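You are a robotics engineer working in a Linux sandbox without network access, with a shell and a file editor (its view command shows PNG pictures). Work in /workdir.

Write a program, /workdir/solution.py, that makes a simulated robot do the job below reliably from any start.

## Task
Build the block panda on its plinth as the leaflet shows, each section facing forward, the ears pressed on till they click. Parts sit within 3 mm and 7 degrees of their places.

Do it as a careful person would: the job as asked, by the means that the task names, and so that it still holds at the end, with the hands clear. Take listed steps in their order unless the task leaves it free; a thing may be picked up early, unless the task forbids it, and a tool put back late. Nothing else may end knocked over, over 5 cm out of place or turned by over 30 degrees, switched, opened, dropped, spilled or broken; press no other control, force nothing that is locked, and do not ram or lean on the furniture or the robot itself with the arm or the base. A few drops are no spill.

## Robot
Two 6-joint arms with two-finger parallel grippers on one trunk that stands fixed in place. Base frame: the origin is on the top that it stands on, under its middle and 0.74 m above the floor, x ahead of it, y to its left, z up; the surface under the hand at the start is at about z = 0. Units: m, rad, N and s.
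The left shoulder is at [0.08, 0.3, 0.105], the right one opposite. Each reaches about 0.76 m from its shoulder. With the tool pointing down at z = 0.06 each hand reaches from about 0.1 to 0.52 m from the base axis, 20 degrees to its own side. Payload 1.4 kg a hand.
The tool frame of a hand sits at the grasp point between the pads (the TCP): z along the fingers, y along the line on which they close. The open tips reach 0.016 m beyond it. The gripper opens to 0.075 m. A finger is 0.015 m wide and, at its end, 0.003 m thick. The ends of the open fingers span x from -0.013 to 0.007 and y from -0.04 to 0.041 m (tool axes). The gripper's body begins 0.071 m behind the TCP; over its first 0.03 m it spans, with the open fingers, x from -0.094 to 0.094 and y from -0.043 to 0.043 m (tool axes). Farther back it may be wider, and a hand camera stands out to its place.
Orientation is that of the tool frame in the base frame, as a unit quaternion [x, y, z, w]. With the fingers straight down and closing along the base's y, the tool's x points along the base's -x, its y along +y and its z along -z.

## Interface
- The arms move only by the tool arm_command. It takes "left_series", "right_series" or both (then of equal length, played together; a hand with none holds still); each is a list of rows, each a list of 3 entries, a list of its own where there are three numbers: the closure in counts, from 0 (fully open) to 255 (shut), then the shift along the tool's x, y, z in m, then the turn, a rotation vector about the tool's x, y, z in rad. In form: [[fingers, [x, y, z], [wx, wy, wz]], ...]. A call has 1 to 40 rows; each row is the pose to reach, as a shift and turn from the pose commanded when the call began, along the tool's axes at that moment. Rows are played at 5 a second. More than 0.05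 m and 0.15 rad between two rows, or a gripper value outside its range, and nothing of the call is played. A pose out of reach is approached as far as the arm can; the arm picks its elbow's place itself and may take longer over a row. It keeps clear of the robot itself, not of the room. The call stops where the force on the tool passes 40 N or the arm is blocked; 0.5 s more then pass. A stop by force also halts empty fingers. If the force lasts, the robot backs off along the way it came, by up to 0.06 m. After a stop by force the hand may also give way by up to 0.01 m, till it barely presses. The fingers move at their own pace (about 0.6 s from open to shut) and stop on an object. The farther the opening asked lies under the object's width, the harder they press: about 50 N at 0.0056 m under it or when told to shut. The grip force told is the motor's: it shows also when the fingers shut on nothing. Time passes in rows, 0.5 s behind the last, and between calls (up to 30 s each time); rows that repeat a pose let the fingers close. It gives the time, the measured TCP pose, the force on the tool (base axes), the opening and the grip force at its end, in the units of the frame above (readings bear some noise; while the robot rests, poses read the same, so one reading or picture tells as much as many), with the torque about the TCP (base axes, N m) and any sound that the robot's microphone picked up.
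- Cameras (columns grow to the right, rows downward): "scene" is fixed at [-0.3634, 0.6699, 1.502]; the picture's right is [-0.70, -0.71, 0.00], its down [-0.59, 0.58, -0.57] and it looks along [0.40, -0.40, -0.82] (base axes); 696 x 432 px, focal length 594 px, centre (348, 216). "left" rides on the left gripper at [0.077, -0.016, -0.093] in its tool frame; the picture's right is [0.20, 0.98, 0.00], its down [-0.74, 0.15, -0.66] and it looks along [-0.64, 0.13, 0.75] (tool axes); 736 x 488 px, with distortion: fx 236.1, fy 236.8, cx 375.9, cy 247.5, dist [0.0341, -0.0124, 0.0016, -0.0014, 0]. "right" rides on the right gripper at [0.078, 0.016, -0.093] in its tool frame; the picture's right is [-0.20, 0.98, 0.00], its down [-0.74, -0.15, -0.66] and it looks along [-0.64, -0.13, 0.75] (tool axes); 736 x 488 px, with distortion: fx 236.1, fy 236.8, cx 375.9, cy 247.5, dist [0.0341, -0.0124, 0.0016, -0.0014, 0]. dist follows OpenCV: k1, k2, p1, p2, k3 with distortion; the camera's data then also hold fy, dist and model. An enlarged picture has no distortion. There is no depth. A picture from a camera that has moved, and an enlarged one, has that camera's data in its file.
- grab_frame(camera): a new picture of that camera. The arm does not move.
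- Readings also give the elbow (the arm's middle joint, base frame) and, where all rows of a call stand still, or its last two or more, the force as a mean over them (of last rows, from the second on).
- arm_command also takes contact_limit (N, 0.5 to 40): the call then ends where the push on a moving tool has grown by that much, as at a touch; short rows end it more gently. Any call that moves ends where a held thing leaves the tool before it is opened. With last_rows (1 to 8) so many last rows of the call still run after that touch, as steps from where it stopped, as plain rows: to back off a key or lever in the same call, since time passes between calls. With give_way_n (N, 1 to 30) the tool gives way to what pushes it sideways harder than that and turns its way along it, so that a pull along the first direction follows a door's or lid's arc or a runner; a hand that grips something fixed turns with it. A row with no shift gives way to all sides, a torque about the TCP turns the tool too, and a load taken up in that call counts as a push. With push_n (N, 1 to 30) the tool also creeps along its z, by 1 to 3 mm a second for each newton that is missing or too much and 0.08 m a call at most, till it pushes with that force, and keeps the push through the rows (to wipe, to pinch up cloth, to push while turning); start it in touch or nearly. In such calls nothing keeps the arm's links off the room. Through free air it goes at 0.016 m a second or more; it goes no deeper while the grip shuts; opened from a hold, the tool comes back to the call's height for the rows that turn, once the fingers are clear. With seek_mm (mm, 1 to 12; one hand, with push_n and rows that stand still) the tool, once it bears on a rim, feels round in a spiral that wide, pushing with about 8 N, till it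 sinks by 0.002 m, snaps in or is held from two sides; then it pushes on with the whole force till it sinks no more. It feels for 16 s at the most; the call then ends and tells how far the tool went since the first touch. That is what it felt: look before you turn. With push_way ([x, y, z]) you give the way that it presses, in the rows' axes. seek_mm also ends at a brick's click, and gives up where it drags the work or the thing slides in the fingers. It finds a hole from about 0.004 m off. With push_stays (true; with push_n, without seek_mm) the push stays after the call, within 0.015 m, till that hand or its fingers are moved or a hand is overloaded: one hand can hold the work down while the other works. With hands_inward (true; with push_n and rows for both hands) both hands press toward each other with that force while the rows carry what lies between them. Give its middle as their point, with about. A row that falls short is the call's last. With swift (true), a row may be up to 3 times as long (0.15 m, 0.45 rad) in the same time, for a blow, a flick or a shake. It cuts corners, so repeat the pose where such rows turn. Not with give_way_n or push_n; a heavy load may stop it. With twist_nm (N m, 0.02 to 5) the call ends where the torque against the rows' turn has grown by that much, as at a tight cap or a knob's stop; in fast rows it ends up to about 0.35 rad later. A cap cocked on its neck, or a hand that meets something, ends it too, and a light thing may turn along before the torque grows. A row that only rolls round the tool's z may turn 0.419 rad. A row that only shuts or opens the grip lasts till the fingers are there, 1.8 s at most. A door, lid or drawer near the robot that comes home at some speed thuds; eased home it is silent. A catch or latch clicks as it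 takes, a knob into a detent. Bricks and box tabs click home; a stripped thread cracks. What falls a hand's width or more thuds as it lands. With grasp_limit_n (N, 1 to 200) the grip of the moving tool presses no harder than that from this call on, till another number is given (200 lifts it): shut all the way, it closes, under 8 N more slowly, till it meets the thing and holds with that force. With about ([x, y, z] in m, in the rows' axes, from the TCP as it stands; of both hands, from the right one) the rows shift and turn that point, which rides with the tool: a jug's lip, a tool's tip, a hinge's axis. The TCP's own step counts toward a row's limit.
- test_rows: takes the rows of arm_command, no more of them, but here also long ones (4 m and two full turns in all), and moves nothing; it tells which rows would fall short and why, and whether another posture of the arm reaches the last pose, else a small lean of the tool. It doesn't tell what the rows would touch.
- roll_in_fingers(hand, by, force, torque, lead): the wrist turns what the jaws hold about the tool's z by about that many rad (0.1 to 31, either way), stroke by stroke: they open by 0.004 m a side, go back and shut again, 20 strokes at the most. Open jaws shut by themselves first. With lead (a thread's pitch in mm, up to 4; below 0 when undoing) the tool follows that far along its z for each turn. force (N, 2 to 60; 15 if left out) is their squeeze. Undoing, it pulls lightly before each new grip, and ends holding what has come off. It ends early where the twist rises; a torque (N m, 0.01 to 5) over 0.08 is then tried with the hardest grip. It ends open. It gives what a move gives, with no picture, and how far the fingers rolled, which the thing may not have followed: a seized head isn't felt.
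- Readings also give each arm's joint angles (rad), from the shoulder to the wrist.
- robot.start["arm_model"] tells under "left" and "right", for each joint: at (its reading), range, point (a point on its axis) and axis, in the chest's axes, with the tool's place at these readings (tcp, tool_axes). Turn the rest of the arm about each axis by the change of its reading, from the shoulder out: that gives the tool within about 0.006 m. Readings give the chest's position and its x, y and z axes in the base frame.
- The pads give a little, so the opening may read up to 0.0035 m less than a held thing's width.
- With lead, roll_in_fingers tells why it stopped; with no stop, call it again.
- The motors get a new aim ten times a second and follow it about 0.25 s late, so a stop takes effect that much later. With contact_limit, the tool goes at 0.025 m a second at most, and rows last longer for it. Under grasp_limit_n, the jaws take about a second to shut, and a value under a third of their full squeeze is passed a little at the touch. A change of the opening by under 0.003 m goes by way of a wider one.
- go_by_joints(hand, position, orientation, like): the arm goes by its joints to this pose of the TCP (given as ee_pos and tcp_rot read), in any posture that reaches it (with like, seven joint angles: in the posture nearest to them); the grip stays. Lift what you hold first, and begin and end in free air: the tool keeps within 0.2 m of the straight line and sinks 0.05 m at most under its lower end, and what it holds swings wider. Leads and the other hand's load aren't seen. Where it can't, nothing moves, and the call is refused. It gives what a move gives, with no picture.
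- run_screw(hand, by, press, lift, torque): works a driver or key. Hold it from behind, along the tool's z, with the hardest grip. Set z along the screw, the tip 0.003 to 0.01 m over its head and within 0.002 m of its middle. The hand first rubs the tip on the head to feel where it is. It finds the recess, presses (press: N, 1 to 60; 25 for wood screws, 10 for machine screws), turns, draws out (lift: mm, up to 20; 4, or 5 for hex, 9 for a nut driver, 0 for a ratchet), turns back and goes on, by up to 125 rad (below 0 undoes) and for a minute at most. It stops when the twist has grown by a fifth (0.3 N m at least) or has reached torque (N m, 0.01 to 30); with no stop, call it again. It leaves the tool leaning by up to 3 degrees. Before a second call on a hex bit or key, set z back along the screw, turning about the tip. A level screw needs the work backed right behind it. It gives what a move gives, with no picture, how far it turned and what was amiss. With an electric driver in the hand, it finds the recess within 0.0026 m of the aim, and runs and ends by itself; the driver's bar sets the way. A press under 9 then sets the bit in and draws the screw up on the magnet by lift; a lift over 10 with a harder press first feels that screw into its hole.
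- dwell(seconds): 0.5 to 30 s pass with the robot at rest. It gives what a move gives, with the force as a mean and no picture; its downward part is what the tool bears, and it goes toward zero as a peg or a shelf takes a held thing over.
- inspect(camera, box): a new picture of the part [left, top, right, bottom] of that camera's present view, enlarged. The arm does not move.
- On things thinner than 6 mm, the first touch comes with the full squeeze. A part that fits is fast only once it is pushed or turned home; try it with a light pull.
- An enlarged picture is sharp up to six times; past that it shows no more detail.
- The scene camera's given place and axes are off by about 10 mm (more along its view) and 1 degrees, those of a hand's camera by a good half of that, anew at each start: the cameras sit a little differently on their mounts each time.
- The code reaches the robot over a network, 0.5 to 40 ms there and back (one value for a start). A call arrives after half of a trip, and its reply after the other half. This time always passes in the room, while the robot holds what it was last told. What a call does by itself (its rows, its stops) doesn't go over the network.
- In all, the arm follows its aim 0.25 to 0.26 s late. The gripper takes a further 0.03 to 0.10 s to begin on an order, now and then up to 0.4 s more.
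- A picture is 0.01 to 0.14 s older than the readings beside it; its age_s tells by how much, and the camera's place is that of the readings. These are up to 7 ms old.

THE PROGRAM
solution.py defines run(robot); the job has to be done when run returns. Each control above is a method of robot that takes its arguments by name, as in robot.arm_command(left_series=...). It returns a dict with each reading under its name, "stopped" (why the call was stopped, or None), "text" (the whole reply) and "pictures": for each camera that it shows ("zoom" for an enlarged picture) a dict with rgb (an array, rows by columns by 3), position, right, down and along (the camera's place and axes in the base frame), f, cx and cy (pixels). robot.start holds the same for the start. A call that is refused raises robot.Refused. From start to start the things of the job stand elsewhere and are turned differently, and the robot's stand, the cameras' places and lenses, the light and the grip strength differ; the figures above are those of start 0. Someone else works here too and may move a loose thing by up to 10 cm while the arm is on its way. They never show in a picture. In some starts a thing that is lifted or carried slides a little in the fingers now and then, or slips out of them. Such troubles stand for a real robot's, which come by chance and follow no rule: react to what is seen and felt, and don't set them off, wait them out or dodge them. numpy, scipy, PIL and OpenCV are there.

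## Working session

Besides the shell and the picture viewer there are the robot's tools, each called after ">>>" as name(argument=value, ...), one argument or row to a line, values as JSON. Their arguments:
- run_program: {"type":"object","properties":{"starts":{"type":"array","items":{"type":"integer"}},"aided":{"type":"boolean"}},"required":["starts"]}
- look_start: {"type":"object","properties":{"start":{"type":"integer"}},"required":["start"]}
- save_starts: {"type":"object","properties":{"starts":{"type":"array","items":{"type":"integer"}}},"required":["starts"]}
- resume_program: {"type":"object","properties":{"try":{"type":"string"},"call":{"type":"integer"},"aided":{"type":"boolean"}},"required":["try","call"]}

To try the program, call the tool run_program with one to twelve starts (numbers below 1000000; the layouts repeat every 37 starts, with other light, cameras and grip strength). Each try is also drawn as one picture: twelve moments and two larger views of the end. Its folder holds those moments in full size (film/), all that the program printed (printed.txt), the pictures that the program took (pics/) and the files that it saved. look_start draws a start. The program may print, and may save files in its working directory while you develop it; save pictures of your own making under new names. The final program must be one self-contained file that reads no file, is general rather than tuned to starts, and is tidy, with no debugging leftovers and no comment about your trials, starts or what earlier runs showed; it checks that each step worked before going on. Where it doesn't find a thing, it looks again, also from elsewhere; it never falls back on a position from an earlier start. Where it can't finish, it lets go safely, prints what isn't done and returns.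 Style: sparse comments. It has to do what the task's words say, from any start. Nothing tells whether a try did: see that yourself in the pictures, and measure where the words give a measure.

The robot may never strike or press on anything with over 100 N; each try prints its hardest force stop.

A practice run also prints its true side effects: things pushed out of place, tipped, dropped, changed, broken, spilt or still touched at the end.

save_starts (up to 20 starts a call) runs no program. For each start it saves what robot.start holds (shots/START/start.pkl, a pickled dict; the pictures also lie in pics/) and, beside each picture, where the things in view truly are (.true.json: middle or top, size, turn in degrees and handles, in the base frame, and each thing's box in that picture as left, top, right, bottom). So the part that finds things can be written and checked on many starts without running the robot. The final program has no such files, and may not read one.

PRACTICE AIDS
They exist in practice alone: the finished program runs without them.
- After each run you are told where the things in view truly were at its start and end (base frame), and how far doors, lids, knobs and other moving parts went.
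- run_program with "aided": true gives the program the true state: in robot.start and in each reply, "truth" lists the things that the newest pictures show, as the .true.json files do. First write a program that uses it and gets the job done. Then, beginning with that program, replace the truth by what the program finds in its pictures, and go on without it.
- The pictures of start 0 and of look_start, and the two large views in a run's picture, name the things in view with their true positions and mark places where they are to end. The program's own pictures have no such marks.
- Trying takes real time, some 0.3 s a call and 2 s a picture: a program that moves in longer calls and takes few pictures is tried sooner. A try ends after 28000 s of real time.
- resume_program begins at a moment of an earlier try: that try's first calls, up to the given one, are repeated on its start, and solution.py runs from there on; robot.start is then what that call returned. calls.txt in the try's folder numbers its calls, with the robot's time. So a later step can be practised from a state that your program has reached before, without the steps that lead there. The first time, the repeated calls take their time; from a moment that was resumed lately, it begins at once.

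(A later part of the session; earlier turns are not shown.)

```bash
cd /workdir; cat src/g_arm.py src/i_job.py
```

```text
# ---------------------------------------------------------------- driving an arm

class Trouble(Exception):
    """A step has not worked as it should."""


class Arm(Chain):
    def __init__(self, robot, hand):
        super().__init__(hand)
        self.robot, self.counts, self.gains = robot, 0, np.ones(3)
        self.take_in(robot.start)
        picture = robot.start['pictures'][hand]
        self.K = self.view_of(picture, HERE).K
        self.size = np.array(picture['rgb'].shape[1::-1])
        axes = Rotation.from_matrix(np.c_[picture['right'], picture['down'], picture['along']]).as_matrix()
        self.mount = self.fitted_mount = inv(self.tool()) @ frame(picture['position'], axes)

    def take_in(self, reply):
        self.reply = reply
        self.reading = np.delete(reply[self.hand + '_joint angles'], 2)
        self.q, self.gap = self.reading + self.offsets, reply[self.hand + '_finger_gap']

    def camera(self, reading=None):
        return self.tool((self.reading if reading is None else reading) + self.offsets) @ self.mount

    def play(self, path, **options):
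        """Plays one row for each set of joint angles; tells why it was stopped, if it was."""
        while len(path):
            back = inv(self.tool(self.reading))
            steps = [back @ self.tool(q - self.offsets) for q in path[:40]]
            rows = [[self.counts, M[:3, 3].tolist(), rotvec(M).tolist()] for M in steps]
            rows = list(itertools.takewhile(lambda row: norm(row[2]) < 2.8, rows))
            self.take_in(self.robot.arm_command(**{self.hand + '_series': rows}, **options))
            if self.reply['stopped']:
                return self.reply['stopped']
            path = path[len(rows):]
            if len(path):
                path = self.eased(path[:1])[:-1] + path
        return None

    def eased(self, points):
        """Rows along straight lines of the joints, easing in and out of each."""
        path = [self.q]
        for q in points:
            start = path[-1]
            poses = [self.tool(p) for p in np.linspace(start, q, 9)]
            pace = max(max(norm(d[:3]) / .045, norm(d[3:]) / .135) for d in map(offset, poses, poses[1:]))
            n = int(8 * pace) + 3
            speed = np.minimum(np.minimum(np.arange(1, n + 1), np.arange(n, 0, -1)), 2)
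            path += [start + (q - start) * share for share in np.cumsum(speed) / speed.sum()]
        return path[1:]

    def line(self, M, pivot=None, step=12 * MM, **options):
        """Goes straight to a near pose, as far as it can be reached."""
        start = self.tool()
        d = offset(start, M)
        n = int(max(norm(d[:3]) / step, norm(d[3:]) / .06)) + 1
        path = [self.solve(nudge(start, d * k / n), pivot)[0] for k in range(1, n + 1)]
        path = list(itertools.takewhile(lambda q: q is not None, path))
        if not path:
            return 'out of reach'
        return self.play(path + path[-1:], **options)

    def open_to(self, gap):
        self.counts = int(np.clip(round(255 * (1 - gap / WIDEST)), 0, 255))

    def opening(self):
        return WIDEST * (1 - self.counts / 255)

    def set_fingers(self, gap):
        self.open_to(gap)
        self.play([self.q] * 3)

    def view_of(self, picture, pose):
        K = np.array([[picture['f'], 0, picture['cx']], [0, picture.get('fy', picture['f']), picture['cy']], [0, 0, 1]])
        rgb = np.clip(picture['rgb'] * np.float32(self.gains), 0, 255)
        view = View(rgb.astype(np.float32), K, pose)
        if np.any(picture.get('dist', 0)):
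            view.rgb, view.valid = (cv2.undistort(a, K, np.array(picture['dist'])) for a in (view.rgb, view.valid))
        return view

    def shoot(self, points=None):
        """A whole picture, or one enlarged around these points."""
        if points is None:
            return self.view_of(self.robot.grab_frame(camera=self.hand)['pictures'][self.hand], self.camera())
        X = apply(inv(self.camera()), points) @ self.K.T
        uv = np.clip(X[:, :2] / np.maximum(X[:, 2:], .01), 0, self.size)
        size = self.size * np.clip((np.ptp(uv, axis=0) / self.size).max(), 1 / 6, .9)
        corner = np.clip((uv.min(0) + uv.max(0) - size) / 2, 0, self.size - size)
        reply = self.robot.inspect(camera=self.hand, box=[int(v) for v in (*corner, *corner + size)])
        return self.view_of(reply['pictures']['zoom'], self.camera())

    def hide_hand(self, view, bodies=()):
        """Masks what the hand hides."""
        tool = view.pose @ inv(self.mount)
        d = Drawing(view, [(s, tool @ M) for s, M in fingers(self.gap)] + list(bodies), False)
        hidden = np.isin(d.body, (0, 1))[d.face] | view.cover([solid(tool, (-.094, -.052, -.1), (.008, .052, -.062))])
        view.valid = view.valid * ~grown(hidden, view.K[0, 0] * .014)
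        return view

    def find_mount(self, views):
        """Where the camera truly sits, from the open fingers in pictures with different backgrounds."""
        view = View(np.max([v.rgb for v in views], 0), views[0].K, self.mount)
        tips = np.array([0, 0, .016])
        small = view.scaled(.25)
        dark = np.float32(np.clip(4.45 - colour_features(small.rgb)[..., 0], -.4, .4))[..., None] * np.ones(6, np.float32)
        way = unit(tips - self.mount[:3, 3])
        trials = []
        for depth in (-.012, -.006, 0, .006, .012):
            score, uv = slide(small, dark, [(s, frame(way * depth) @ M) for s, M in fingers(self.gap)], 22)
            ray = unit(small.rays(small.project(tips) + uv))
            trials.append((score, self.mount[:3, 3] + ray * (norm(tips - self.mount[:3, 3]) + depth)))
        hand = Rigid(frame(max(trials, key=lambda t: t[0])[1]), [(s, frame(-tips) @ M) for s, M in fingers(self.gap)],
                     spread(6, .4))
        view.valid[int(view.project([.006, 0, -.028])[1]):] = 0
        align(view, [hand], [], [(k, blur, False, False) for k, blur in
                                 ((.25, 2), (.25, 2), (.25, 1.5), (.5, 2), (.5, 1.5), (1, 1.5), (1, 1))])
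        self.mount = self.fitted_mount = frame(tips) @ inv(hand.pose) @ self.mount


Sighting = collections.namedtuple('Sighting', 'arm reading thing relative weight')
JOINT_AXES = [(2, -1), (1, 0), (1, 0), (1, 0), (0, 1), (2, 1)]


def cross_matrix(v):
    return np.cross(np.eye(3), v)


def sighting(arm, thing, rigid, camera):
    """A thing's pose as seen from the camera, weighted by the fit and by how loosely the arm holds its pose."""
    lever = np.block([[np.eye(3), -cross_matrix(rigid.pose[:3, 3] - camera[:3, 3])], [np.zeros((3, 3)), np.eye(3)]])
    variance = 4 * np.linalg.inv(rigid.seen + spread(30, 10)) + lever @ np.linalg.inv(spread(1.5, .3)) @ lever.T
    return Sighting(arm, arm.reading, thing, inv(camera) @ rigid.pose, np.linalg.inv(variance))


def calibrate(arms, sightings, level_of):
    """Finds the joints' zero offsets and the things' poses that agree best with all sightings."""
    things = list(dict.fromkeys(s.thing for s in sightings))
    n = 12 * len(arms)
    for _ in range(5):
        H, g = np.zeros((n + 6 * len(things),) * 2), np.zeros(n + 6 * len(things))

        def add(columns, J, weight, error, robust=True):
            if robust:
                weight = weight / (1 + error @ weight @ error / 20)
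            H[np.ix_(columns, columns)] += J.T @ weight @ J
            g[columns] -= J.T @ weight @ error

        for k, arm in enumerate(arms):
            add(12 * k + np.arange(6), np.eye(6), np.eye(6) / (2.5 * DEG) ** 2, arm.offsets, False)
            add(12 * k + np.arange(6, 12), np.eye(6), spread(.6, .6), offset(HERE, arm.mount @ inv(arm.fitted_mount)), False)
        for k, thing in enumerate(things):
            level, doubt = level_of(thing)
            error = [0, 0, thing.pose[2, 3] - level, *np.cross([0, 0, 1], thing.pose[:3, 2])]
            add(n + 6 * k + np.arange(6), np.eye(6), spread([1e4, 1e4, doubt], [.5, .5, 1e4]) * thing.upright(), np.array(error))
        for s in sightings:
            L = links(s.arm.hand, s.reading + s.arm.offsets)
            seen = L[-1] @ s.arm.mount @ s.relative
            axes = [M[:3, a] * (sign * SIDE[s.arm.hand] or 1) for M, (a, sign) in zip(L, JOINT_AXES)] + list(L[-1][:3, :3].T)
            turns = [np.r_[np.cross(a, seen[:3, 3] - M[:3, 3]), a] for a, M in zip(axes, L + [L[-1]] * 2)]
            J = np.c_[np.array(turns[:6]).T, np.r_[L[-1][:3, :3], np.zeros((3, 3))], np.array(turns[6:]).T, -np.eye(6)]
            add(np.r_[12 * arms.index(s.arm) + np.arange(12), n + 6 * things.index(s.thing) + np.arange(6)],
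                J, s.weight, offset(s.thing.pose, seen))
        step = np.linalg.solve(H, g)
        for arm, d in zip(arms, step[:n].reshape(-1, 12)):
            arm.offsets = arm.offsets + d[:6]
            arm.mount, arm.q = nudge(HERE, d[6:]) @ arm.mount, arm.reading + arm.offsets
        for thing, d in zip(things, step[n:].reshape(-1, 6)):
            thing.pose = nudge(thing.pose, d)
# ---------------------------------------------------------------- building

OVER_PEGS = PEG_HEIGHT + 3.5 * MM


class Moved(Trouble):
    """Things are not where the plan took them to be."""


def refit(view, rigid, others, starts):
    """Aligns the rigid from where it is and, unless a coarser start agrees, from further starts; tells how well it fits."""
    fits = []
    for d, stages in [(np.zeros(6), MIDDLE), *[(d, COARSE + MIDDLE) for d in [np.zeros(6), *starts]]]:
        trial = Rigid(rigid.pose, rigid.bodies, rigid.belief)
        trial.pose = nudge(rigid.pose, d)
        align(view, [trial], others, stages)
        if not any(apart(trial.pose, pose) < .6 * MM for _, _, pose in fits):
            m = match(view.scaled(.5), trial.placed(), others)
            fits.append((m.gain / 3 - m.misfit + 100 * (not fits), m, trial.pose))
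        _, m, pose = max(fits, key=lambda f: f[0])
        if stages is not MIDDLE and len(fits) == 1 and m.edges > .2:
            break
    rigid.pose = pose
    return m


def apart(A, B):
    d = offset(A, B)
    return norm(d[:3]) + .03 * norm(d[3:])


def level_starts(reach):
    return [np.r_[np.cos(a), np.sin(a), 0, 0, 0, 0] * reach for a in np.arange(6) * np.pi / 3]


def in_axes(M, belief):
    """A belief given in the axes of M, in the base's axes."""
    R = np.kron(np.eye(2), M[:3, :3])
    return R @ belief @ R.T


class Job:
    def __init__(self, robot):
        self.room = Room()
        self.arms = [Arm(robot, hand) for hand in HANDS]
        self.arms[0].other, self.arms[1].other = self.arms[::-1]
        self.planner = Planner(self.room, self.arms)
        self.sight = Sight(self.room, self.arms, self.planner)
        self.grip = None

    def built(self):
        return {t.step: t for t in self.room.things if t.step is not None}

    def close_view(self, arm, bodies, held=()):
        """An enlarged picture of these bodies."""
        points = np.concatenate([apply(M, shape.corners) for shape, M in bodies])
        middle = (points.min(0) + points.max(0)) / 2
        view = arm.hide_hand(arm.shoot((points[:, None] + .012 * AROUND).reshape(-1, 3)), held)
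        return view.facing(middle, 1.1 * norm(points - middle).max() + .012, PIXEL)

    def hover(self, arm, tool, tolerance, tries=3, pivot=None):
        """Goes to a near pose in free air, and makes up for what the soft joints fall short."""
        for _ in range(tries):
            if arm.line(tool, pivot):
                raise Trouble(f'the {arm.hand} hand was stopped')
            if norm(offset(arm.tool(), tool)[:2]) < tolerance:
                break

    def locate(self, arm, thing):
        """The pose of a loose part as this hand sees it from close by."""
        view = self.close_view(arm, [thing.body()])
        others = self.sight.neighbours(view, [thing])
        rigid = Rigid(thing.pose, [(thing.shape, HERE)], spread([6, 6, 4], [2, 2, 6]))
        m = refit(view, rigid, others, level_starts(6 * MM))
        if m.colour < .8 or m.edges < .18:
            self.sight.forget(thing)
            raise Moved(f'the {thing.kind} is not where it was')
        align(view, [rigid], others, FINE)
        return rigid.pose

    def take(self, plan):
        thing, arm, hold = plan.thing, plan.arm, plan.hold
        tool = thing.pose @ hold['pose']
        rise = rise_above(thing.shape, thing.pose, tool)
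        arm.open_to(hold['width'] + 2 * plan.care.play)
        self.sight.travel(arm, arm.solve(shift(z=rise) @ tool)[0])
        before = {t: t.middle() for t in self.room.things}
        self.sight.scan(arm)
        thing.pose = self.locate(arm, thing) if thing in self.room.things else thing.pose
        if set(before) != set(self.room.things) or any(norm(t.middle() - p) > 9 * MM for t, p in before.items()):
            raise Moved('something has been moved ' + str([(t.kind, (t.middle() - p).round(3)) for t, p in before.items() if norm(t.middle() - p) > .009] + [t.kind for t in set(before) ^ set(self.room.things)]))
        tool = thing.pose @ hold['pose']
        self.hover(arm, shift(z=rise - 9 * MM) @ tool, .4 * plan.care.play)
        for _ in range(3):
            stopped = arm.line(tool, step=6 * MM, contact_limit=14)
            left = offset(arm.tool(), tool)
            if abs(left[2]) < 1.5 * MM and norm(left[:2]) < 2 * MM:
                break
        if norm(left[:3]) > 4 * MM:
            raise Trouble(f'the fingers do not get round the {thing.kind}')
        self.grip = inv(arm.tool()) @ thing.pose
        arm.set_fingers(0)
        if not hold['width'] - 9 * MM < arm.gap < hold['width'] + 6 * MM:
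            arm.set_fingers(hold['width'] + 2 * plan.care.play)
            raise Trouble(f'the {thing.kind} is not between the fingers')
        self.room.things.remove(thing)
        self.room.held.append(thing)
        if arm.line(shift(z=30 * MM) @ arm.tool()):
            raise Trouble(f'the {thing.kind} does not come up')
        held = Rigid(arm.tool() @ self.grip, [(thing.shape, HERE)], spread(4, 8))
        view = self.close_view(arm, held.placed(), held.placed())
        self.fit_held(arm, view, held, self.sight.neighbours(view))

    def held_rigid(self, arm, thing):
        return Rigid(arm.tool() @ self.grip, [(thing.shape, HERE)], in_axes(arm.tool(), spread([2, .2, 2], [.2, 3, .2])))

    def fit_held(self, arm, view, held, others):
        tool = arm.tool()
        slips = [offset(held.pose, tool @ frame(PAD + [x, 0, z]) @ turn(1, a) @ frame(-PAD) @ self.grip)
                 for x, z, a in [(0, .005, 0), (0, .01, 0), (0, -.005, 0), (.005, 0, 0), (-.005, 0, 0), (0, 0, .2), (0, 0, -.2)]]
        m = refit(view, held, others, slips)
        align(view, [held], others, FINE)
        self.grip = inv(tool) @ held.pose
        return m

    def see_stack(self, arm, thing, n, holding=True):
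        """Fits the part and the stack in one picture; gives the part's pose and its place as this hand sees them."""
        built = self.built()
        base = built[STEPS[n].base]
        place = inv(STEPS[base.step].place) @ STEPS[n].place
        part = self.held_rigid(arm, thing) if holding else Rigid(thing.pose, [(thing.shape, HERE)], spread(3, 3))
        bodies = part.placed() + [(thing.shape, shift(z=-.015 if base.step else 0) @ base.pose @ place)]
        view = self.close_view(arm, bodies + [base.body()] * (base.step > 0), part.placed())
        rest = [t for t in built.values() if t is not base]
        loose = self.sight.neighbours(view, built.values())
        stack = Rigid(base.pose, [(t.shape, inv(base.pose) @ t.pose) for t in [base] + rest], spread(4, 1.2))
        m = refit(view, stack, part.placed() + loose, level_starts(6 * MM))
        if holding:
            mh = self.fit_held(arm, view, part, stack.placed() + loose)
        else:
            mh = refit(view, part, stack.placed() + loose, level_starts(4 * MM))
        align(view, [stack, part], loose, MIDDLE[1:] + FINE[:1])
        for t, (_, pose) in zip([base] + rest, stack.placed()):
            t.pose = pose
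        own = Rigid(base.pose, [(base.shape, HERE)], spread([.3, .3, .1], [.1, .1, .3]))
        align(view, [own, part], [t.body() for t in rest] + loose, FINE)
        if holding:
            self.grip = inv(arm.tool()) @ part.pose
        self.last = view, part, own, m, mh
        return part.pose, own.pose @ place

    def put_on(self, plan, n):
        thing, arm = plan.thing, plan.arm
        way = HALF_TURN if abs(heading(inv(self.room.plinth.pose) @ plan.goal)) > 1.5 else HERE
        self.grip = self.grip @ way
        goal = plan.goal @ way
        aside = goal[:3, :3] @ STEPS[n].aside
        q = arm.solve(frame(aside + [0, 0, HOVER]) @ goal @ inv(self.grip))[0]
        self.sight.travel(arm, q, moved(self.grip, part_balls(thing.shape)))
        pose, goal = self.see_stack(arm, thing, n)
        for attempt in range(4):
            for _ in range(5):
                self.hover(arm, goal @ shift(z=OVER_PEGS) @ inv(self.grip), 1 * MM, 2, goal[:3, 3])
                pose, goal = self.see_stack(arm, thing, n)
                if misplaced(thing.shape, pose, goal)[0] < 1.2 * MM:
                    break
            arm.line(goal @ shift(z=-3 * MM) @ inv(self.grip), goal[:3, 3], 3 * MM, contact_limit=12)
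            pose, goal = self.see_stack(arm, thing, n)
            if misplaced(thing.shape, pose, goal)[1] < 2.5 * MM:
                break
        else:
            raise Trouble(f'the {thing.kind} does not go onto its pegs')
        if thing.kind == 'ear':
            arm.play([arm.q] * 8, push_n=25)
            pose, goal = self.see_stack(arm, thing, n)
        self.let_go(plan, pose)
        pose, goal = self.see_stack(arm, thing, n, False)
        thing.pose = pose
        self.room.things.append(thing)
        aside, height = misplaced(thing.shape, pose, goal)
        if aside > 3 * MM or height > 2.5 * MM:
            raise Trouble(f'the {thing.kind} does not sit in its place')
        thing.step, thing.pose = n, self.room.plinth.pose @ STEPS[n].place

    def let_go(self, plan, pose):
        thing, arm = plan.thing, plan.arm
        thing.pose = pose
        arm.set_fingers(arm.gap + 2 * plan.care.play + 1.5 * MM)
        self.room.held.remove(thing)
        arm.line(shift(z=rise_above(thing.shape, pose, arm.tool())) @ arm.tool())

    def put_down(self, plan):
        thing, arm = plan.thing, plan.arm
        tool = plan.goal @ inv(self.grip)
        self.sight.travel(arm, arm.solve(shift(z=HOVER) @ tool)[0], moved(self.grip, part_balls(thing.shape)))
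        self.hover(arm, shift(z=10 * MM) @ tool, 2 * MM)
        arm.line(shift(z=-5 * MM) @ tool, step=4 * MM, contact_limit=8)
        self.let_go(plan, arm.tool() @ self.grip)
        self.room.things.append(thing)
        thing.pose = self.locate(arm, thing)

    def do_step(self, n):
        kind = STEPS[n].kind
        for _ in range(10):
            parts = [t for t in self.room.things if t.kind == kind and t.step is None]
            if not parts:
                self.sight.search(lambda: kind not in self.sight.missing())
                continue
            goal = self.room.plinth.pose @ STEPS[n].place
            plan = self.planner.next_move(parts, [goal] + [goal @ HALF_TURN] * (kind in SYMMETRIC))
            if plan is None:
                raise Trouble(f'there is no way to take the {kind}')
            try:
                self.take(plan)
            except Moved:
                continue
            if plan.final:
                return self.put_on(plan, n)
            self.put_down(plan)
        raise Trouble(f'the {kind} could not be put on')


def misplaced(shape, pose, goal):
    """How far the part's underside is from its place: to the side, and above it."""
    feet = corners(shape.lo, shape.hi)[::2] * [.7, .7, 1]
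    d = apply(inv(goal) @ pose, feet) - feet
    return norm(d[:, :2]).max(), d[:, 2].max()
```

```bash
cd /workdir; cat src/h_sight.py
```

```text
# ---------------------------------------------------------------- finding things

KIT = collections.Counter(s.kind for s in STEPS)
KINDS_OF = {WHITE: ('hip', 'belly', 'snout', 'eyes', 'head'), BLACK: ('arm', 'leg', 'foot', 'shoulder', 'ear'),
            RED: ('scarf',), BROWN: ('plinth',)}
TIPPED = [turn(0, np.pi / 2), turn(0, -np.pi / 2), turn(1, np.pi / 2), turn(1, -np.pi / 2), turn(0, np.pi)]
TABLE = np.array([[-.075, -.8], [.735, .85]])
PIXEL = .35 * MM
SURE = 900
CELLS = GRID[2::4, 2::4].reshape(-1, 3)
Guess = collections.namedtuple('Guess', 'score kind rigid match')


def lying(shape, way):
    """The pose of a part turned that way, resting on the ground with its middle over the origin."""
    M = way @ frame(-shape.middle)
    return shift(z=-apply(M, shape.corners)[:, 2].min()) @ M


def around(point, radius):
    return point + radius * AROUND


def slid(view, gain, shape, pose, reach):
    """The score and pose of the part where it fits best, moved level by so much at most."""
    middle = apply(pose, shape.middle)
    pixels = reach * view.K[0, 0] / norm(middle - view.pose[:3, 3])
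    score, uv = slide(view, gain, [(shape, pose)], int(pixels) + 1)
    return score, frame(view.on_level(view.project(middle) + uv, middle[2]) - middle) @ pose


def alike(a, b):
    """Whether two guesses mean the same."""
    D = inv(a.rigid.pose) @ b.rigid.pose
    ways = [D, D @ HALF_TURN] if a.kind in SYMMETRIC else [D]
    return a.kind == b.kind and any(norm(rotvec(W)) < 25 * DEG for W in ways)


def guesses(view, point, reach, kinds, ways, level, others, belief):
    """What lies at that point and how, the likeliest first."""
    small = view.scaled(.25)
    gain, trials = gains(small, others), []
    for kind, way in itertools.product(kinds, ways):
        shape = SHAPES[kind]
        rest = shift(z=level) @ lying(shape, way)
        spot = view.on_level(view.project(point), apply(rest, shape.middle)[2]) * [1, 1, 0]
        yaws = np.arange(0, 180 if kind in SYMMETRIC else 360, 12) * DEG
        ring = [slid(small, gain, shape, frame(spot) @ turn(2, yaw) @ rest, reach) for yaw in yaws]
        trials += [(score, kind, pose) for k, (score, pose) in enumerate(ring)
                   if score > 0 and score >= max(ring[(k + n) % len(ring)][0] for n in (-2, -1, 1, 2))]
    trials.sort(key=lambda t: -t[0])
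    out = []
    for score, kind, pose in trials[:10]:
        if score > .8 * trials[0][0]:
            rigid = Rigid(pose, [(SHAPES[kind], HERE)], belief)
            align(view, [rigid], others, COARSE + MIDDLE)
            m = match(view.scaled(.5), rigid.placed(), others)
            out.append(Guess(m.gain - m.misfit, kind, rigid, m))
    return sorted(out, key=lambda g: -g.score)


def outline_fit(frames, poses, inside, outside, evidence):
    """The pose at which the evidence is high at the points inside and low at those outside."""
    points, signs = np.r_[inside, outside], np.r_[np.ones(len(inside)) / len(inside), -np.ones(len(outside)) / len(outside)]
    score = 0
    for view in frames:
        field = cv2.copyMakeBorder(evidence(classify(view.rgb)) * view.valid, 1, 1, 1, 1, cv2.BORDER_CONSTANT)
        u, v = np.moveaxis(np.clip(view.project(apply(poses, points)) + 1.5, 0, np.add(view.size, 1)).astype(int), -1, 0)
        score = score + field[v, u] @ signs
    return poses[np.argmax(score)]


def viewpoints(arm, targets, rng):
    """Postures in which the camera looks down on one of the targets, with the hand well above the table."""
    n = 6000
    targets = rng.choice(targets, n)
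    rays = rng.uniform([-.7, -.62, 1], [.7, -.45, 1], (n, 3))
    spots = apply(arm.mount, rays * (rng.uniform(.2, .36, n) / norm(rays))[:, None])
    M = np.tile(HERE, (n, 1, 1))
    angles = rng.uniform([-np.pi, -.75, -.5], [np.pi, .45, .5], (n, 3))
    M[:, :3, :3] = Rotation.from_euler('ZYX', angles).as_matrix() @ DOWN[:3, :3]
    M[:, :3, 3] = targets - (M[:, :3, :3] @ spots[..., None])[..., 0]
    Q = joints_for(arm.hand, M)
    return Q[(arm.slack(Q) > 10 * DEG) & (M[:, 2, 3] > HEADROOM + 5 * MM) & (M[:, 0, 3] > -.03)][:300]


class Sight:
    """Looks around with the hand cameras and keeps the room up to date."""

    def __init__(self, room, arms, planner):
        self.room, self.arms, self.planner = room, arms, planner
        self.sightings, self.frames, self.puzzles, self.learning = [], [], [], True
        self.wanted = np.ones(len(CELLS))

    def travel(self, arm, goal, load=None, without=()):
        """Takes the arm there; unless it is going to its rest, the other arm does so first."""
        if goal is not PARKED and abs(arm.other.q - PARKED).max() > .2:
            self.travel(arm.other, PARKED)
        points = self.planner.route(arm, goal, max(arm.gap, arm.opening()), load, without)
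        if points is None:
            raise Trouble(f'the {arm.hand} arm finds no free way')
        if arm.play(arm.eased(points)):
            raise Trouble(f'the {arm.hand} arm was stopped on its way')

    def quality(self, arm, Q, points):
        """How well each of the points shows from each of these postures; and the directions to the camera."""
        cameras = np.array([arm.tool(q) @ arm.mount for q in Q], np.float32)
        back = cameras[:, None, :3, 3] - np.float32(points)
        X = -back @ cameras[:, :3, :3]
        distance = norm(X)
        x, y = (X[..., k] / np.maximum(X[..., 2], 1e-3) for k in (0, 1))
        inside = (abs(x) < 1.1) & (y > -.92) & (y < -.26)
        back /= distance[..., None]
        return inside * np.clip((.45 - distance) / .15, 0, 1) * np.clip((back[..., 2] - .5) / .15, 0, 1), back

    def visit(self, targets, worth, arms=None, points=()):
        """Goes to the viewpoint of most worth that is free and has these points in open view; tells which arm went."""
        options = []
        for arm in arms or self.arms:
            Q = viewpoints(arm, targets, self.planner.rng)
            if len(Q):
                way = norm(Q - arm.q)
                value = worth(arm, Q) * (way > .5) / (1 + .05 * way + .25 * (abs(arm.other.q - PARKED).max() > .2))
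                options += [(v, arm, q) for v, q in zip(value, Q) if v > 0]
        S = self.room.obstacles()
        for _, arm, q in sorted(options, key=lambda o: -o[0]):
            eye = (arm.tool(q) @ arm.mount)[:3, 3]
            lines = [balls(p + np.outer(np.linspace(.2, 1, 20), eye - p), 0) for p in points]
            if arm.clear(q, WIDEST, np.r_[S, arm.other.outline(PARKED)]) > .025 and all(clearance(B, S) > .004 for B in lines):
                arm.open_to(WIDEST)
                self.travel(arm, q)
                return arm
        return None

    def look_at(self, points, facing=None, arms=None):
        """Brings a camera to where it sees all these points, if need be from before or behind along that axis."""
        def worth(arm, Q):
            quality, back = self.quality(arm, Q, points)
            square = 1 if facing is None else np.minimum(abs(back[:, 0] @ facing), .65) ** 2
            return quality.min(1) * square * self.planner.rng.uniform(.8, 1, len(Q))
        return self.visit(points[:1], worth, arms, points[:1])

    def picture(self, arm, points=None):
        """A picture with all but the open table masked."""
        view = arm.hide_hand(arm.shoot(points))
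        ground = view.on_level(view.pixels(), 0)[..., :2]
        S = STAND[1:] + arm.other.outline() + arm.outline()[:2]
        if self.room.leaflet is not None:
            S += leaflet_solids(self.room.leaflet)[:1]
        view.valid *= ~view.cover(np.array(S) + np.eye(16)[15] * 2 * MM) & ((ground > TABLE[0]) & (ground < TABLE[1])).all(2)
        return view

    def neighbours(self, view, without=()):
        """The known bodies that may show in the view."""
        def shows(t):
            distance = norm(t.middle() - view.pose[:3, 3])
            reach = 1.5 * (t.shape.radius + PEG_HEIGHT) * view.K[0, 0] / distance
            return (abs(view.project(t.middle()) - np.divide(view.size, 2)) < np.divide(view.size, 2) + reach).all()
        return [t.body() for t in self.room.things if t not in without and shows(t)]

    def level_of(self, thing):
        """How high an upright thing's base should be, and the doubt about that in mm."""
        if self.room.mat is None:
            return MAT_SIZE[2] - thing.shape.lo[2], 3
        levels = [self.room.level(p) for p in apply(thing.pose, corners(thing.shape.lo - .008, thing.shape.hi + .008))]
        return np.mean(levels) - thing.shape.lo[2], .7 if np.ptp(levels) == 0 else 6

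    def learn(self, arm, thing, rigid, camera):
        thing.pose = rigid.pose
        if self.learning:
            self.sightings.append(sighting(arm, thing, rigid, camera))

    def settle(self, view=None, arm=None):
        if self.learning:
            self.sightings = [s for s in self.sightings if s.thing in self.room.things]
            calibrate(self.arms, self.sightings, self.level_of)
        if view:
            view.pose = arm.camera()

    def blobs(self, view):
        """Patches of the parts' colours that nothing known explains: point, radius, colour, and whether they show whole."""
        p = classify(smooth(view.rgb, .7))
        ground = view.on_level(view.pixels(), .015)
        size = norm(ground - view.pose[:3, 3]) / view.K[0, 0]
        drawn = Drawing(view, self.neighbours(view), False).face > 0
        free = (view.valid > .9) & (cv2.distanceTransform(np.uint8(~drawn), cv2.DIST_L2, 3) * size > 4 * MM) & (size < 2.2 * MM)
        inside = cv2.distanceTransform(np.uint8(np.pad(view.valid > .9, 1)), cv2.DIST_L2, 3)[1:-1, 1:-1] * size
        out = []
        for colour in KINDS_OF:
            evidence = p[..., colour] + p[..., GREY] / 2 * (colour <= BLACK)
            depth = cv2.distanceTransform(np.uint8((smooth(evidence, 1.5) > .5) & free), cv2.DIST_L2, 3) * size
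            count, label = cv2.connectedComponents(np.uint8(depth > 3.5 * MM))
            for k in (label == n for n in range(1, count)):
                if depth[k].max() > 7 * MM:
                    points = ground[k]
                    centre = points[np.argmin(norm(points - points.mean(0)) - depth[k])]
                    out.append((centre, norm(points - centre).max() + 4 * MM, colour, (inside[k] > 8 * MM).mean() > .9, k.sum()))
        return [b[:4] for b in sorted(out, key=lambda b: -b[4])]

    def identify(self, arm, point, radius, kinds, without=(), belief=spread([15, 15, 5], [2, 2, 15])):
        """Enlarges the spot and tells what lies there, with its lead over the next best guess."""
        radius = min(radius, max(SHAPES[k].radius for k in kinds)) + .03
        view = self.picture(arm, around(point, radius)).facing(point, radius, PIXEL * max(1, radius / .1))
        others, level, found = self.neighbours(view, without), self.room.level(point), []
        for ways in ([HERE], TIPPED):
            if ways is not TIPPED or 'plinth' not in kinds and ('foot' in kinds or not found or found[0].match.edges < .36):
                found += guesses(view, point, radius / 2, kinds, ways, level, others, belief)
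                found.sort(key=lambda g: -g.score)
        if not found or found[0].match.colour < .8:
            return None, 0
        align(view, [found[0].rigid], others, FINE)
        return found[0], min([found[0].score - g.score for g in found if not alike(g, found[0])], default=np.inf)

    def find_plinth(self, arm, view):
        """Finds the plinth with little trust in the arm's own geometry."""
        patch = next((b for b in self.blobs(view) if b[2] == BROWN and b[1] > .07), None)
        best, lead = self.identify(arm, patch[0], 1, ['plinth'], belief=spread(30, [6, 6, 15])) if patch else (None, 0)
        if not best or best.match.seen < .5 or lead < 500 or best.rigid.pose[2, 2] < .9:
            return False
        self.learn(arm, self.room.plinth, best.rigid, arm.camera())
        calibrate(self.arms, self.sightings, self.level_of)
        return True

    def get_bearings(self):
        """Finds the cameras' mounts, the plinth, the arms' zero offsets, the mat and the leaflet."""
        room = self.room
        room.plinth = Thing('plinth', shift(.35, .05, .025))
        room.plinth.step = 0
        for arm in self.arms:
            arm.gains = colour_cast(arm.shoot().rgb)
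            tips, found = [], 0
            for n in range(12):
                spot = room.plinth.middle() + self.planner.rng.uniform(-.03, .03, 3) * [1, 6, 0] * (n > 3 and not found)
                if found >= 3 or not self.look_at(np.r_[[spot], spot + AROUND * [.06, .06, 0]], arms=[arm]):
                    continue
                if len(tips) < 3:
                    tips.append(arm.shoot(apply(arm.tool(), corners((-.03, -.055, -.03), (.02, .055, .03)))))
                    if len(tips) == 3:
                        arm.find_mount(tips)
                found += self.find_plinth(arm, self.overview(arm))
            if not found:
                raise Trouble('the plinth is not to be seen')
        room.things.append(room.plinth)
        self.find_furniture()

    def overview(self, arm):
        view = self.picture(arm)
        if self.learning:
            self.frames.append((arm, arm.reading, view))
        return view

    def find_furniture(self):
        """Fits the mat and the leaflet to the pictures taken so far."""
        for arm, reading, view in self.frames:
            view.pose = arm.camera(reading)
        views = [view.scaled(.5) for *_, view in self.frames]
        edge = skin([*-MAT_SIZE[:2] / 2, 0], [*MAT_SIZE[:2] / 2, .02], .02)
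        out = np.sign(edge) * np.isclose(abs(edge), MAT_SIZE / 2) * [1, 1, 0]
        edge, out = edge[out.any(1)] * [1, 1, 0] + [0, 0, MAT_SIZE[2]], out[out.any(1)]
        mat = self.room.plinth.middle() * [1, 1, 0]
        for reach, band in ((.12, .03), (.02, .008)):
            poses = np.array([frame(mat + [x, y, 0]) for x in spaced(-reach, reach, reach / 8) for y in spaced(-reach, reach, reach / 8)])
            self.room.mat = outline_fit(views, poses, np.concatenate([edge - out * band * k for k in (.2, .6, 1)]),
                                        np.concatenate([edge + out * band * k for k in (.2, .6, 1)]),
                                        lambda p: p[..., MAT] - p[..., WOOD] - p[..., BROWN])
            mat = self.room.mat[:3, 3]
        w = LEAFLET_WIDTH / 2
        face = [[0, s * y, z] for s in (1, -1) for y in spaced(w - .055, w + .055, .01) for z in (.02, .05, .08)]
        face = apply(turn(1, LEAFLET_LEAN), face + [[0, y, z] for y in spaced(.01 - w, w - .01, .02) for z in (.008, .02)])
        floor = [[x, y, 0] for y in spaced(-w, w, .02) for x in (-.008, -.02)]
        poses = np.array([frame(mat + [x, y, 0]) for x in spaced(.165, .24, .005) for y in spaced(-.15, .15, .005)])
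        self.room.leaflet = outline_fit(views, poses, face[abs(face[:, 1]) < w], np.r_[face[abs(face[:, 1]) > w], floor],
                                        lambda p: .5 - p[..., MAT] - p[..., WOOD])

    def note_floor(self, arm, view):
        """Marks where the ground shows bare, and what need not be looked at again."""
        p = classify(smooth(view.rgb, .7))
        drawn = Drawing(view, self.neighbours(view), False).face > 0
        bare = (p[..., MAT] + p[..., WOOD] > .5) * view.valid
        points = GRID.reshape(-1, 3) + [0, 0, MAT_SIZE[2] / 2]
        near = norm(points - view.pose[:3, 3]) < .4
        u, v = np.clip(view.project(points) + 1.5, 0, np.add(view.size, 1)).astype(int).T
        self.room.floor += (np.pad(bare, 1)[v, u] * near).reshape(self.room.floor.shape)
        seen = np.pad(bare + drawn * .3, 1)[v, u].reshape(self.room.floor.shape)[2::4, 2::4].ravel() * near.reshape(self.room.floor.shape)[2::4, 2::4].ravel()
        self.wanted *= (1 - .9 * seen.clip(0, 1)) * (1 - .4 * self.quality(arm, [arm.q], CELLS)[0][0])

    def recheck(self, arm, view):
        """Fits the loose things that should show in a whole picture, and forgets those that are gone."""
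        for thing in list(self.room.things):
            u, v = view.project(thing.middle()).astype(int)
            distance = norm(thing.middle() - view.pose[:3, 3])
            if not (0 <= u < view.size[0] and 0 <= v < view.size[1] and view.valid[v, u] and distance < .36):
                continue
            if thing.step is not None and not self.learning:
                continue
            near = view.facing(thing.middle(), thing.shape.radius + .02, max(2 * PIXEL, thing.shape.radius / 100))
            others = self.neighbours(near, [thing])
            if match(near.scaled(.5), [thing.body()], others).seen < .85:
                continue
            rigid = Rigid(thing.pose, [(thing.shape, HERE)], spread([5, 5, 3], [2, 2, 4]))
            align(near, [rigid], others, [(.5, 2, False, True), (.5, 1.5, True, False), (1, 2, True, False), (1, 1.5, True, False)])
            m = match(near.scaled(.5), rigid.placed(), others)
            if m.colour > .88:
                if self.learning or norm(rigid.pose[:2, 3] - thing.pose[:2, 3]) > 5 * MM:
                    self.learn(arm, thing, rigid, view.pose)
            elif m.colour < .75 and thing.step is None:
                self.forget(thing)

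    def forget(self, thing):
        self.room.things.remove(thing)
        self.wanted += 10 * np.exp(-(norm(CELLS - thing.middle()) / .12) ** 2)

    def missing(self):
        return KIT - collections.Counter(t.kind for t in self.room.things + self.room.held)

    def scan(self, arm):
        """Takes in what the camera shows from where it is."""
        view = self.overview(arm)
        self.recheck(arm, view)
        self.settle(view, arm)
        self.note_floor(arm, view)
        tried = []
        for _ in range(12):
            patch = next((b for b in self.blobs(view) if b[2] != BROWN and all(norm(b[0] - p) > .02 for p in tried)), None)
            if patch is None:
                break
            point, radius, colour, whole = patch
            tried.append(point)
            kinds = [k for k in KINDS_OF[colour] if self.learning or k in self.missing()]
            best, lead = self.identify(arm, point, radius, kinds) if whole and kinds else (None, 0)
            if best and best.match.seen > .8 and best.match.edges > .25:
                thing = Thing(best.kind, best.rigid.pose)
                thing.lead = lead
                self.room.things.append(thing)
                self.learn(arm, thing, best.rigid, arm.camera())
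                self.settle(view, arm)
            elif kinds:
                self.wanted += (norm(CELLS - point * [1, 1, 0]) < .03) * 3 / (1 + sum(norm(p - point) < .04 for p in self.puzzles)) ** 2
                self.puzzles.append(point)

    def second_look(self, thing):
        """Looks at a doubtful part from its front or back."""
        thing.looks += 1
        arm = self.look_at(np.r_[[thing.middle()], around(thing.middle(), thing.shape.radius * .7)], thing.pose[:3, 1])
        if arm:
            colour = next(c for c in KINDS_OF if thing.kind in KINDS_OF[c])
            best, lead = self.identify(arm, thing.middle(), thing.shape.radius, KINDS_OF[colour], [thing])
            if not best:
                self.forget(thing)
            elif best.match.seen > .8:
                same = alike(best, Guess(0, thing.kind, thing, None))
                if same or lead > thing.lead / 2:
                    self.room.things.remove(thing)
                    new = Thing(best.kind, best.rigid.pose)
                    new.lead, new.looks = lead + thing.lead * same, thing.looks
                    self.room.things.append(new)
                    self.learn(arm, new, best.rigid, arm.camera())
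            self.scan(arm)

    def search(self, enough, views=40):
        """Looks around till that holds; tells whether it does."""
        for _ in range(views):
            count = collections.Counter(t.kind for t in self.room.things)
            doubtful = [t for t in self.room.things if t.step is None and t.looks < 3
                        and (t.lead < SURE or count[t.kind] > KIT[t.kind])]
            if doubtful and (enough() or sum(count.values()) >= len(STEPS)):
                self.second_look(min(doubtful, key=lambda t: (t.looks, t.lead)))
            elif enough():
                return True
            else:
                self.explore(self.wanted)
        return enough()

    def explore(self, wanted, arms=None):
        """Takes the view that shows the most of what is wanted."""
        targets = self.planner.rng.choice(CELLS, 500, p=wanted / wanted.sum())
        arm = self.visit(targets, lambda arm, Q: self.quality(arm, Q, targets)[0].mean(1), arms)
        if arm:
            self.scan(arm)

    def survey(self):
        self.get_bearings()
        away = abs(CELLS - self.room.mat[:3, 3] * [0, 1, 0] - [.3, 0, 0])
        behind = (abs(apply(inv(self.room.leaflet), CELLS)[:, :2] - [.2, 0]) < [.2, LEAFLET_WIDTH / 2]).all(1)
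        self.wanted = np.exp(-(away[:, 0] / .33) ** 4 - (away[:, 1] / .5) ** 4) * ~behind + 1e-3
        for arm in np.repeat(self.arms[::-1], 3):
            self.explore(self.wanted * (1.1 + SIDE[arm.hand] * np.tanh(CELLS[:, 1] / .1)), [arm])
        self.search(lambda: not self.missing())
        self.find_furniture()
        self.settle()
        self.learning, self.frames = False, []
```

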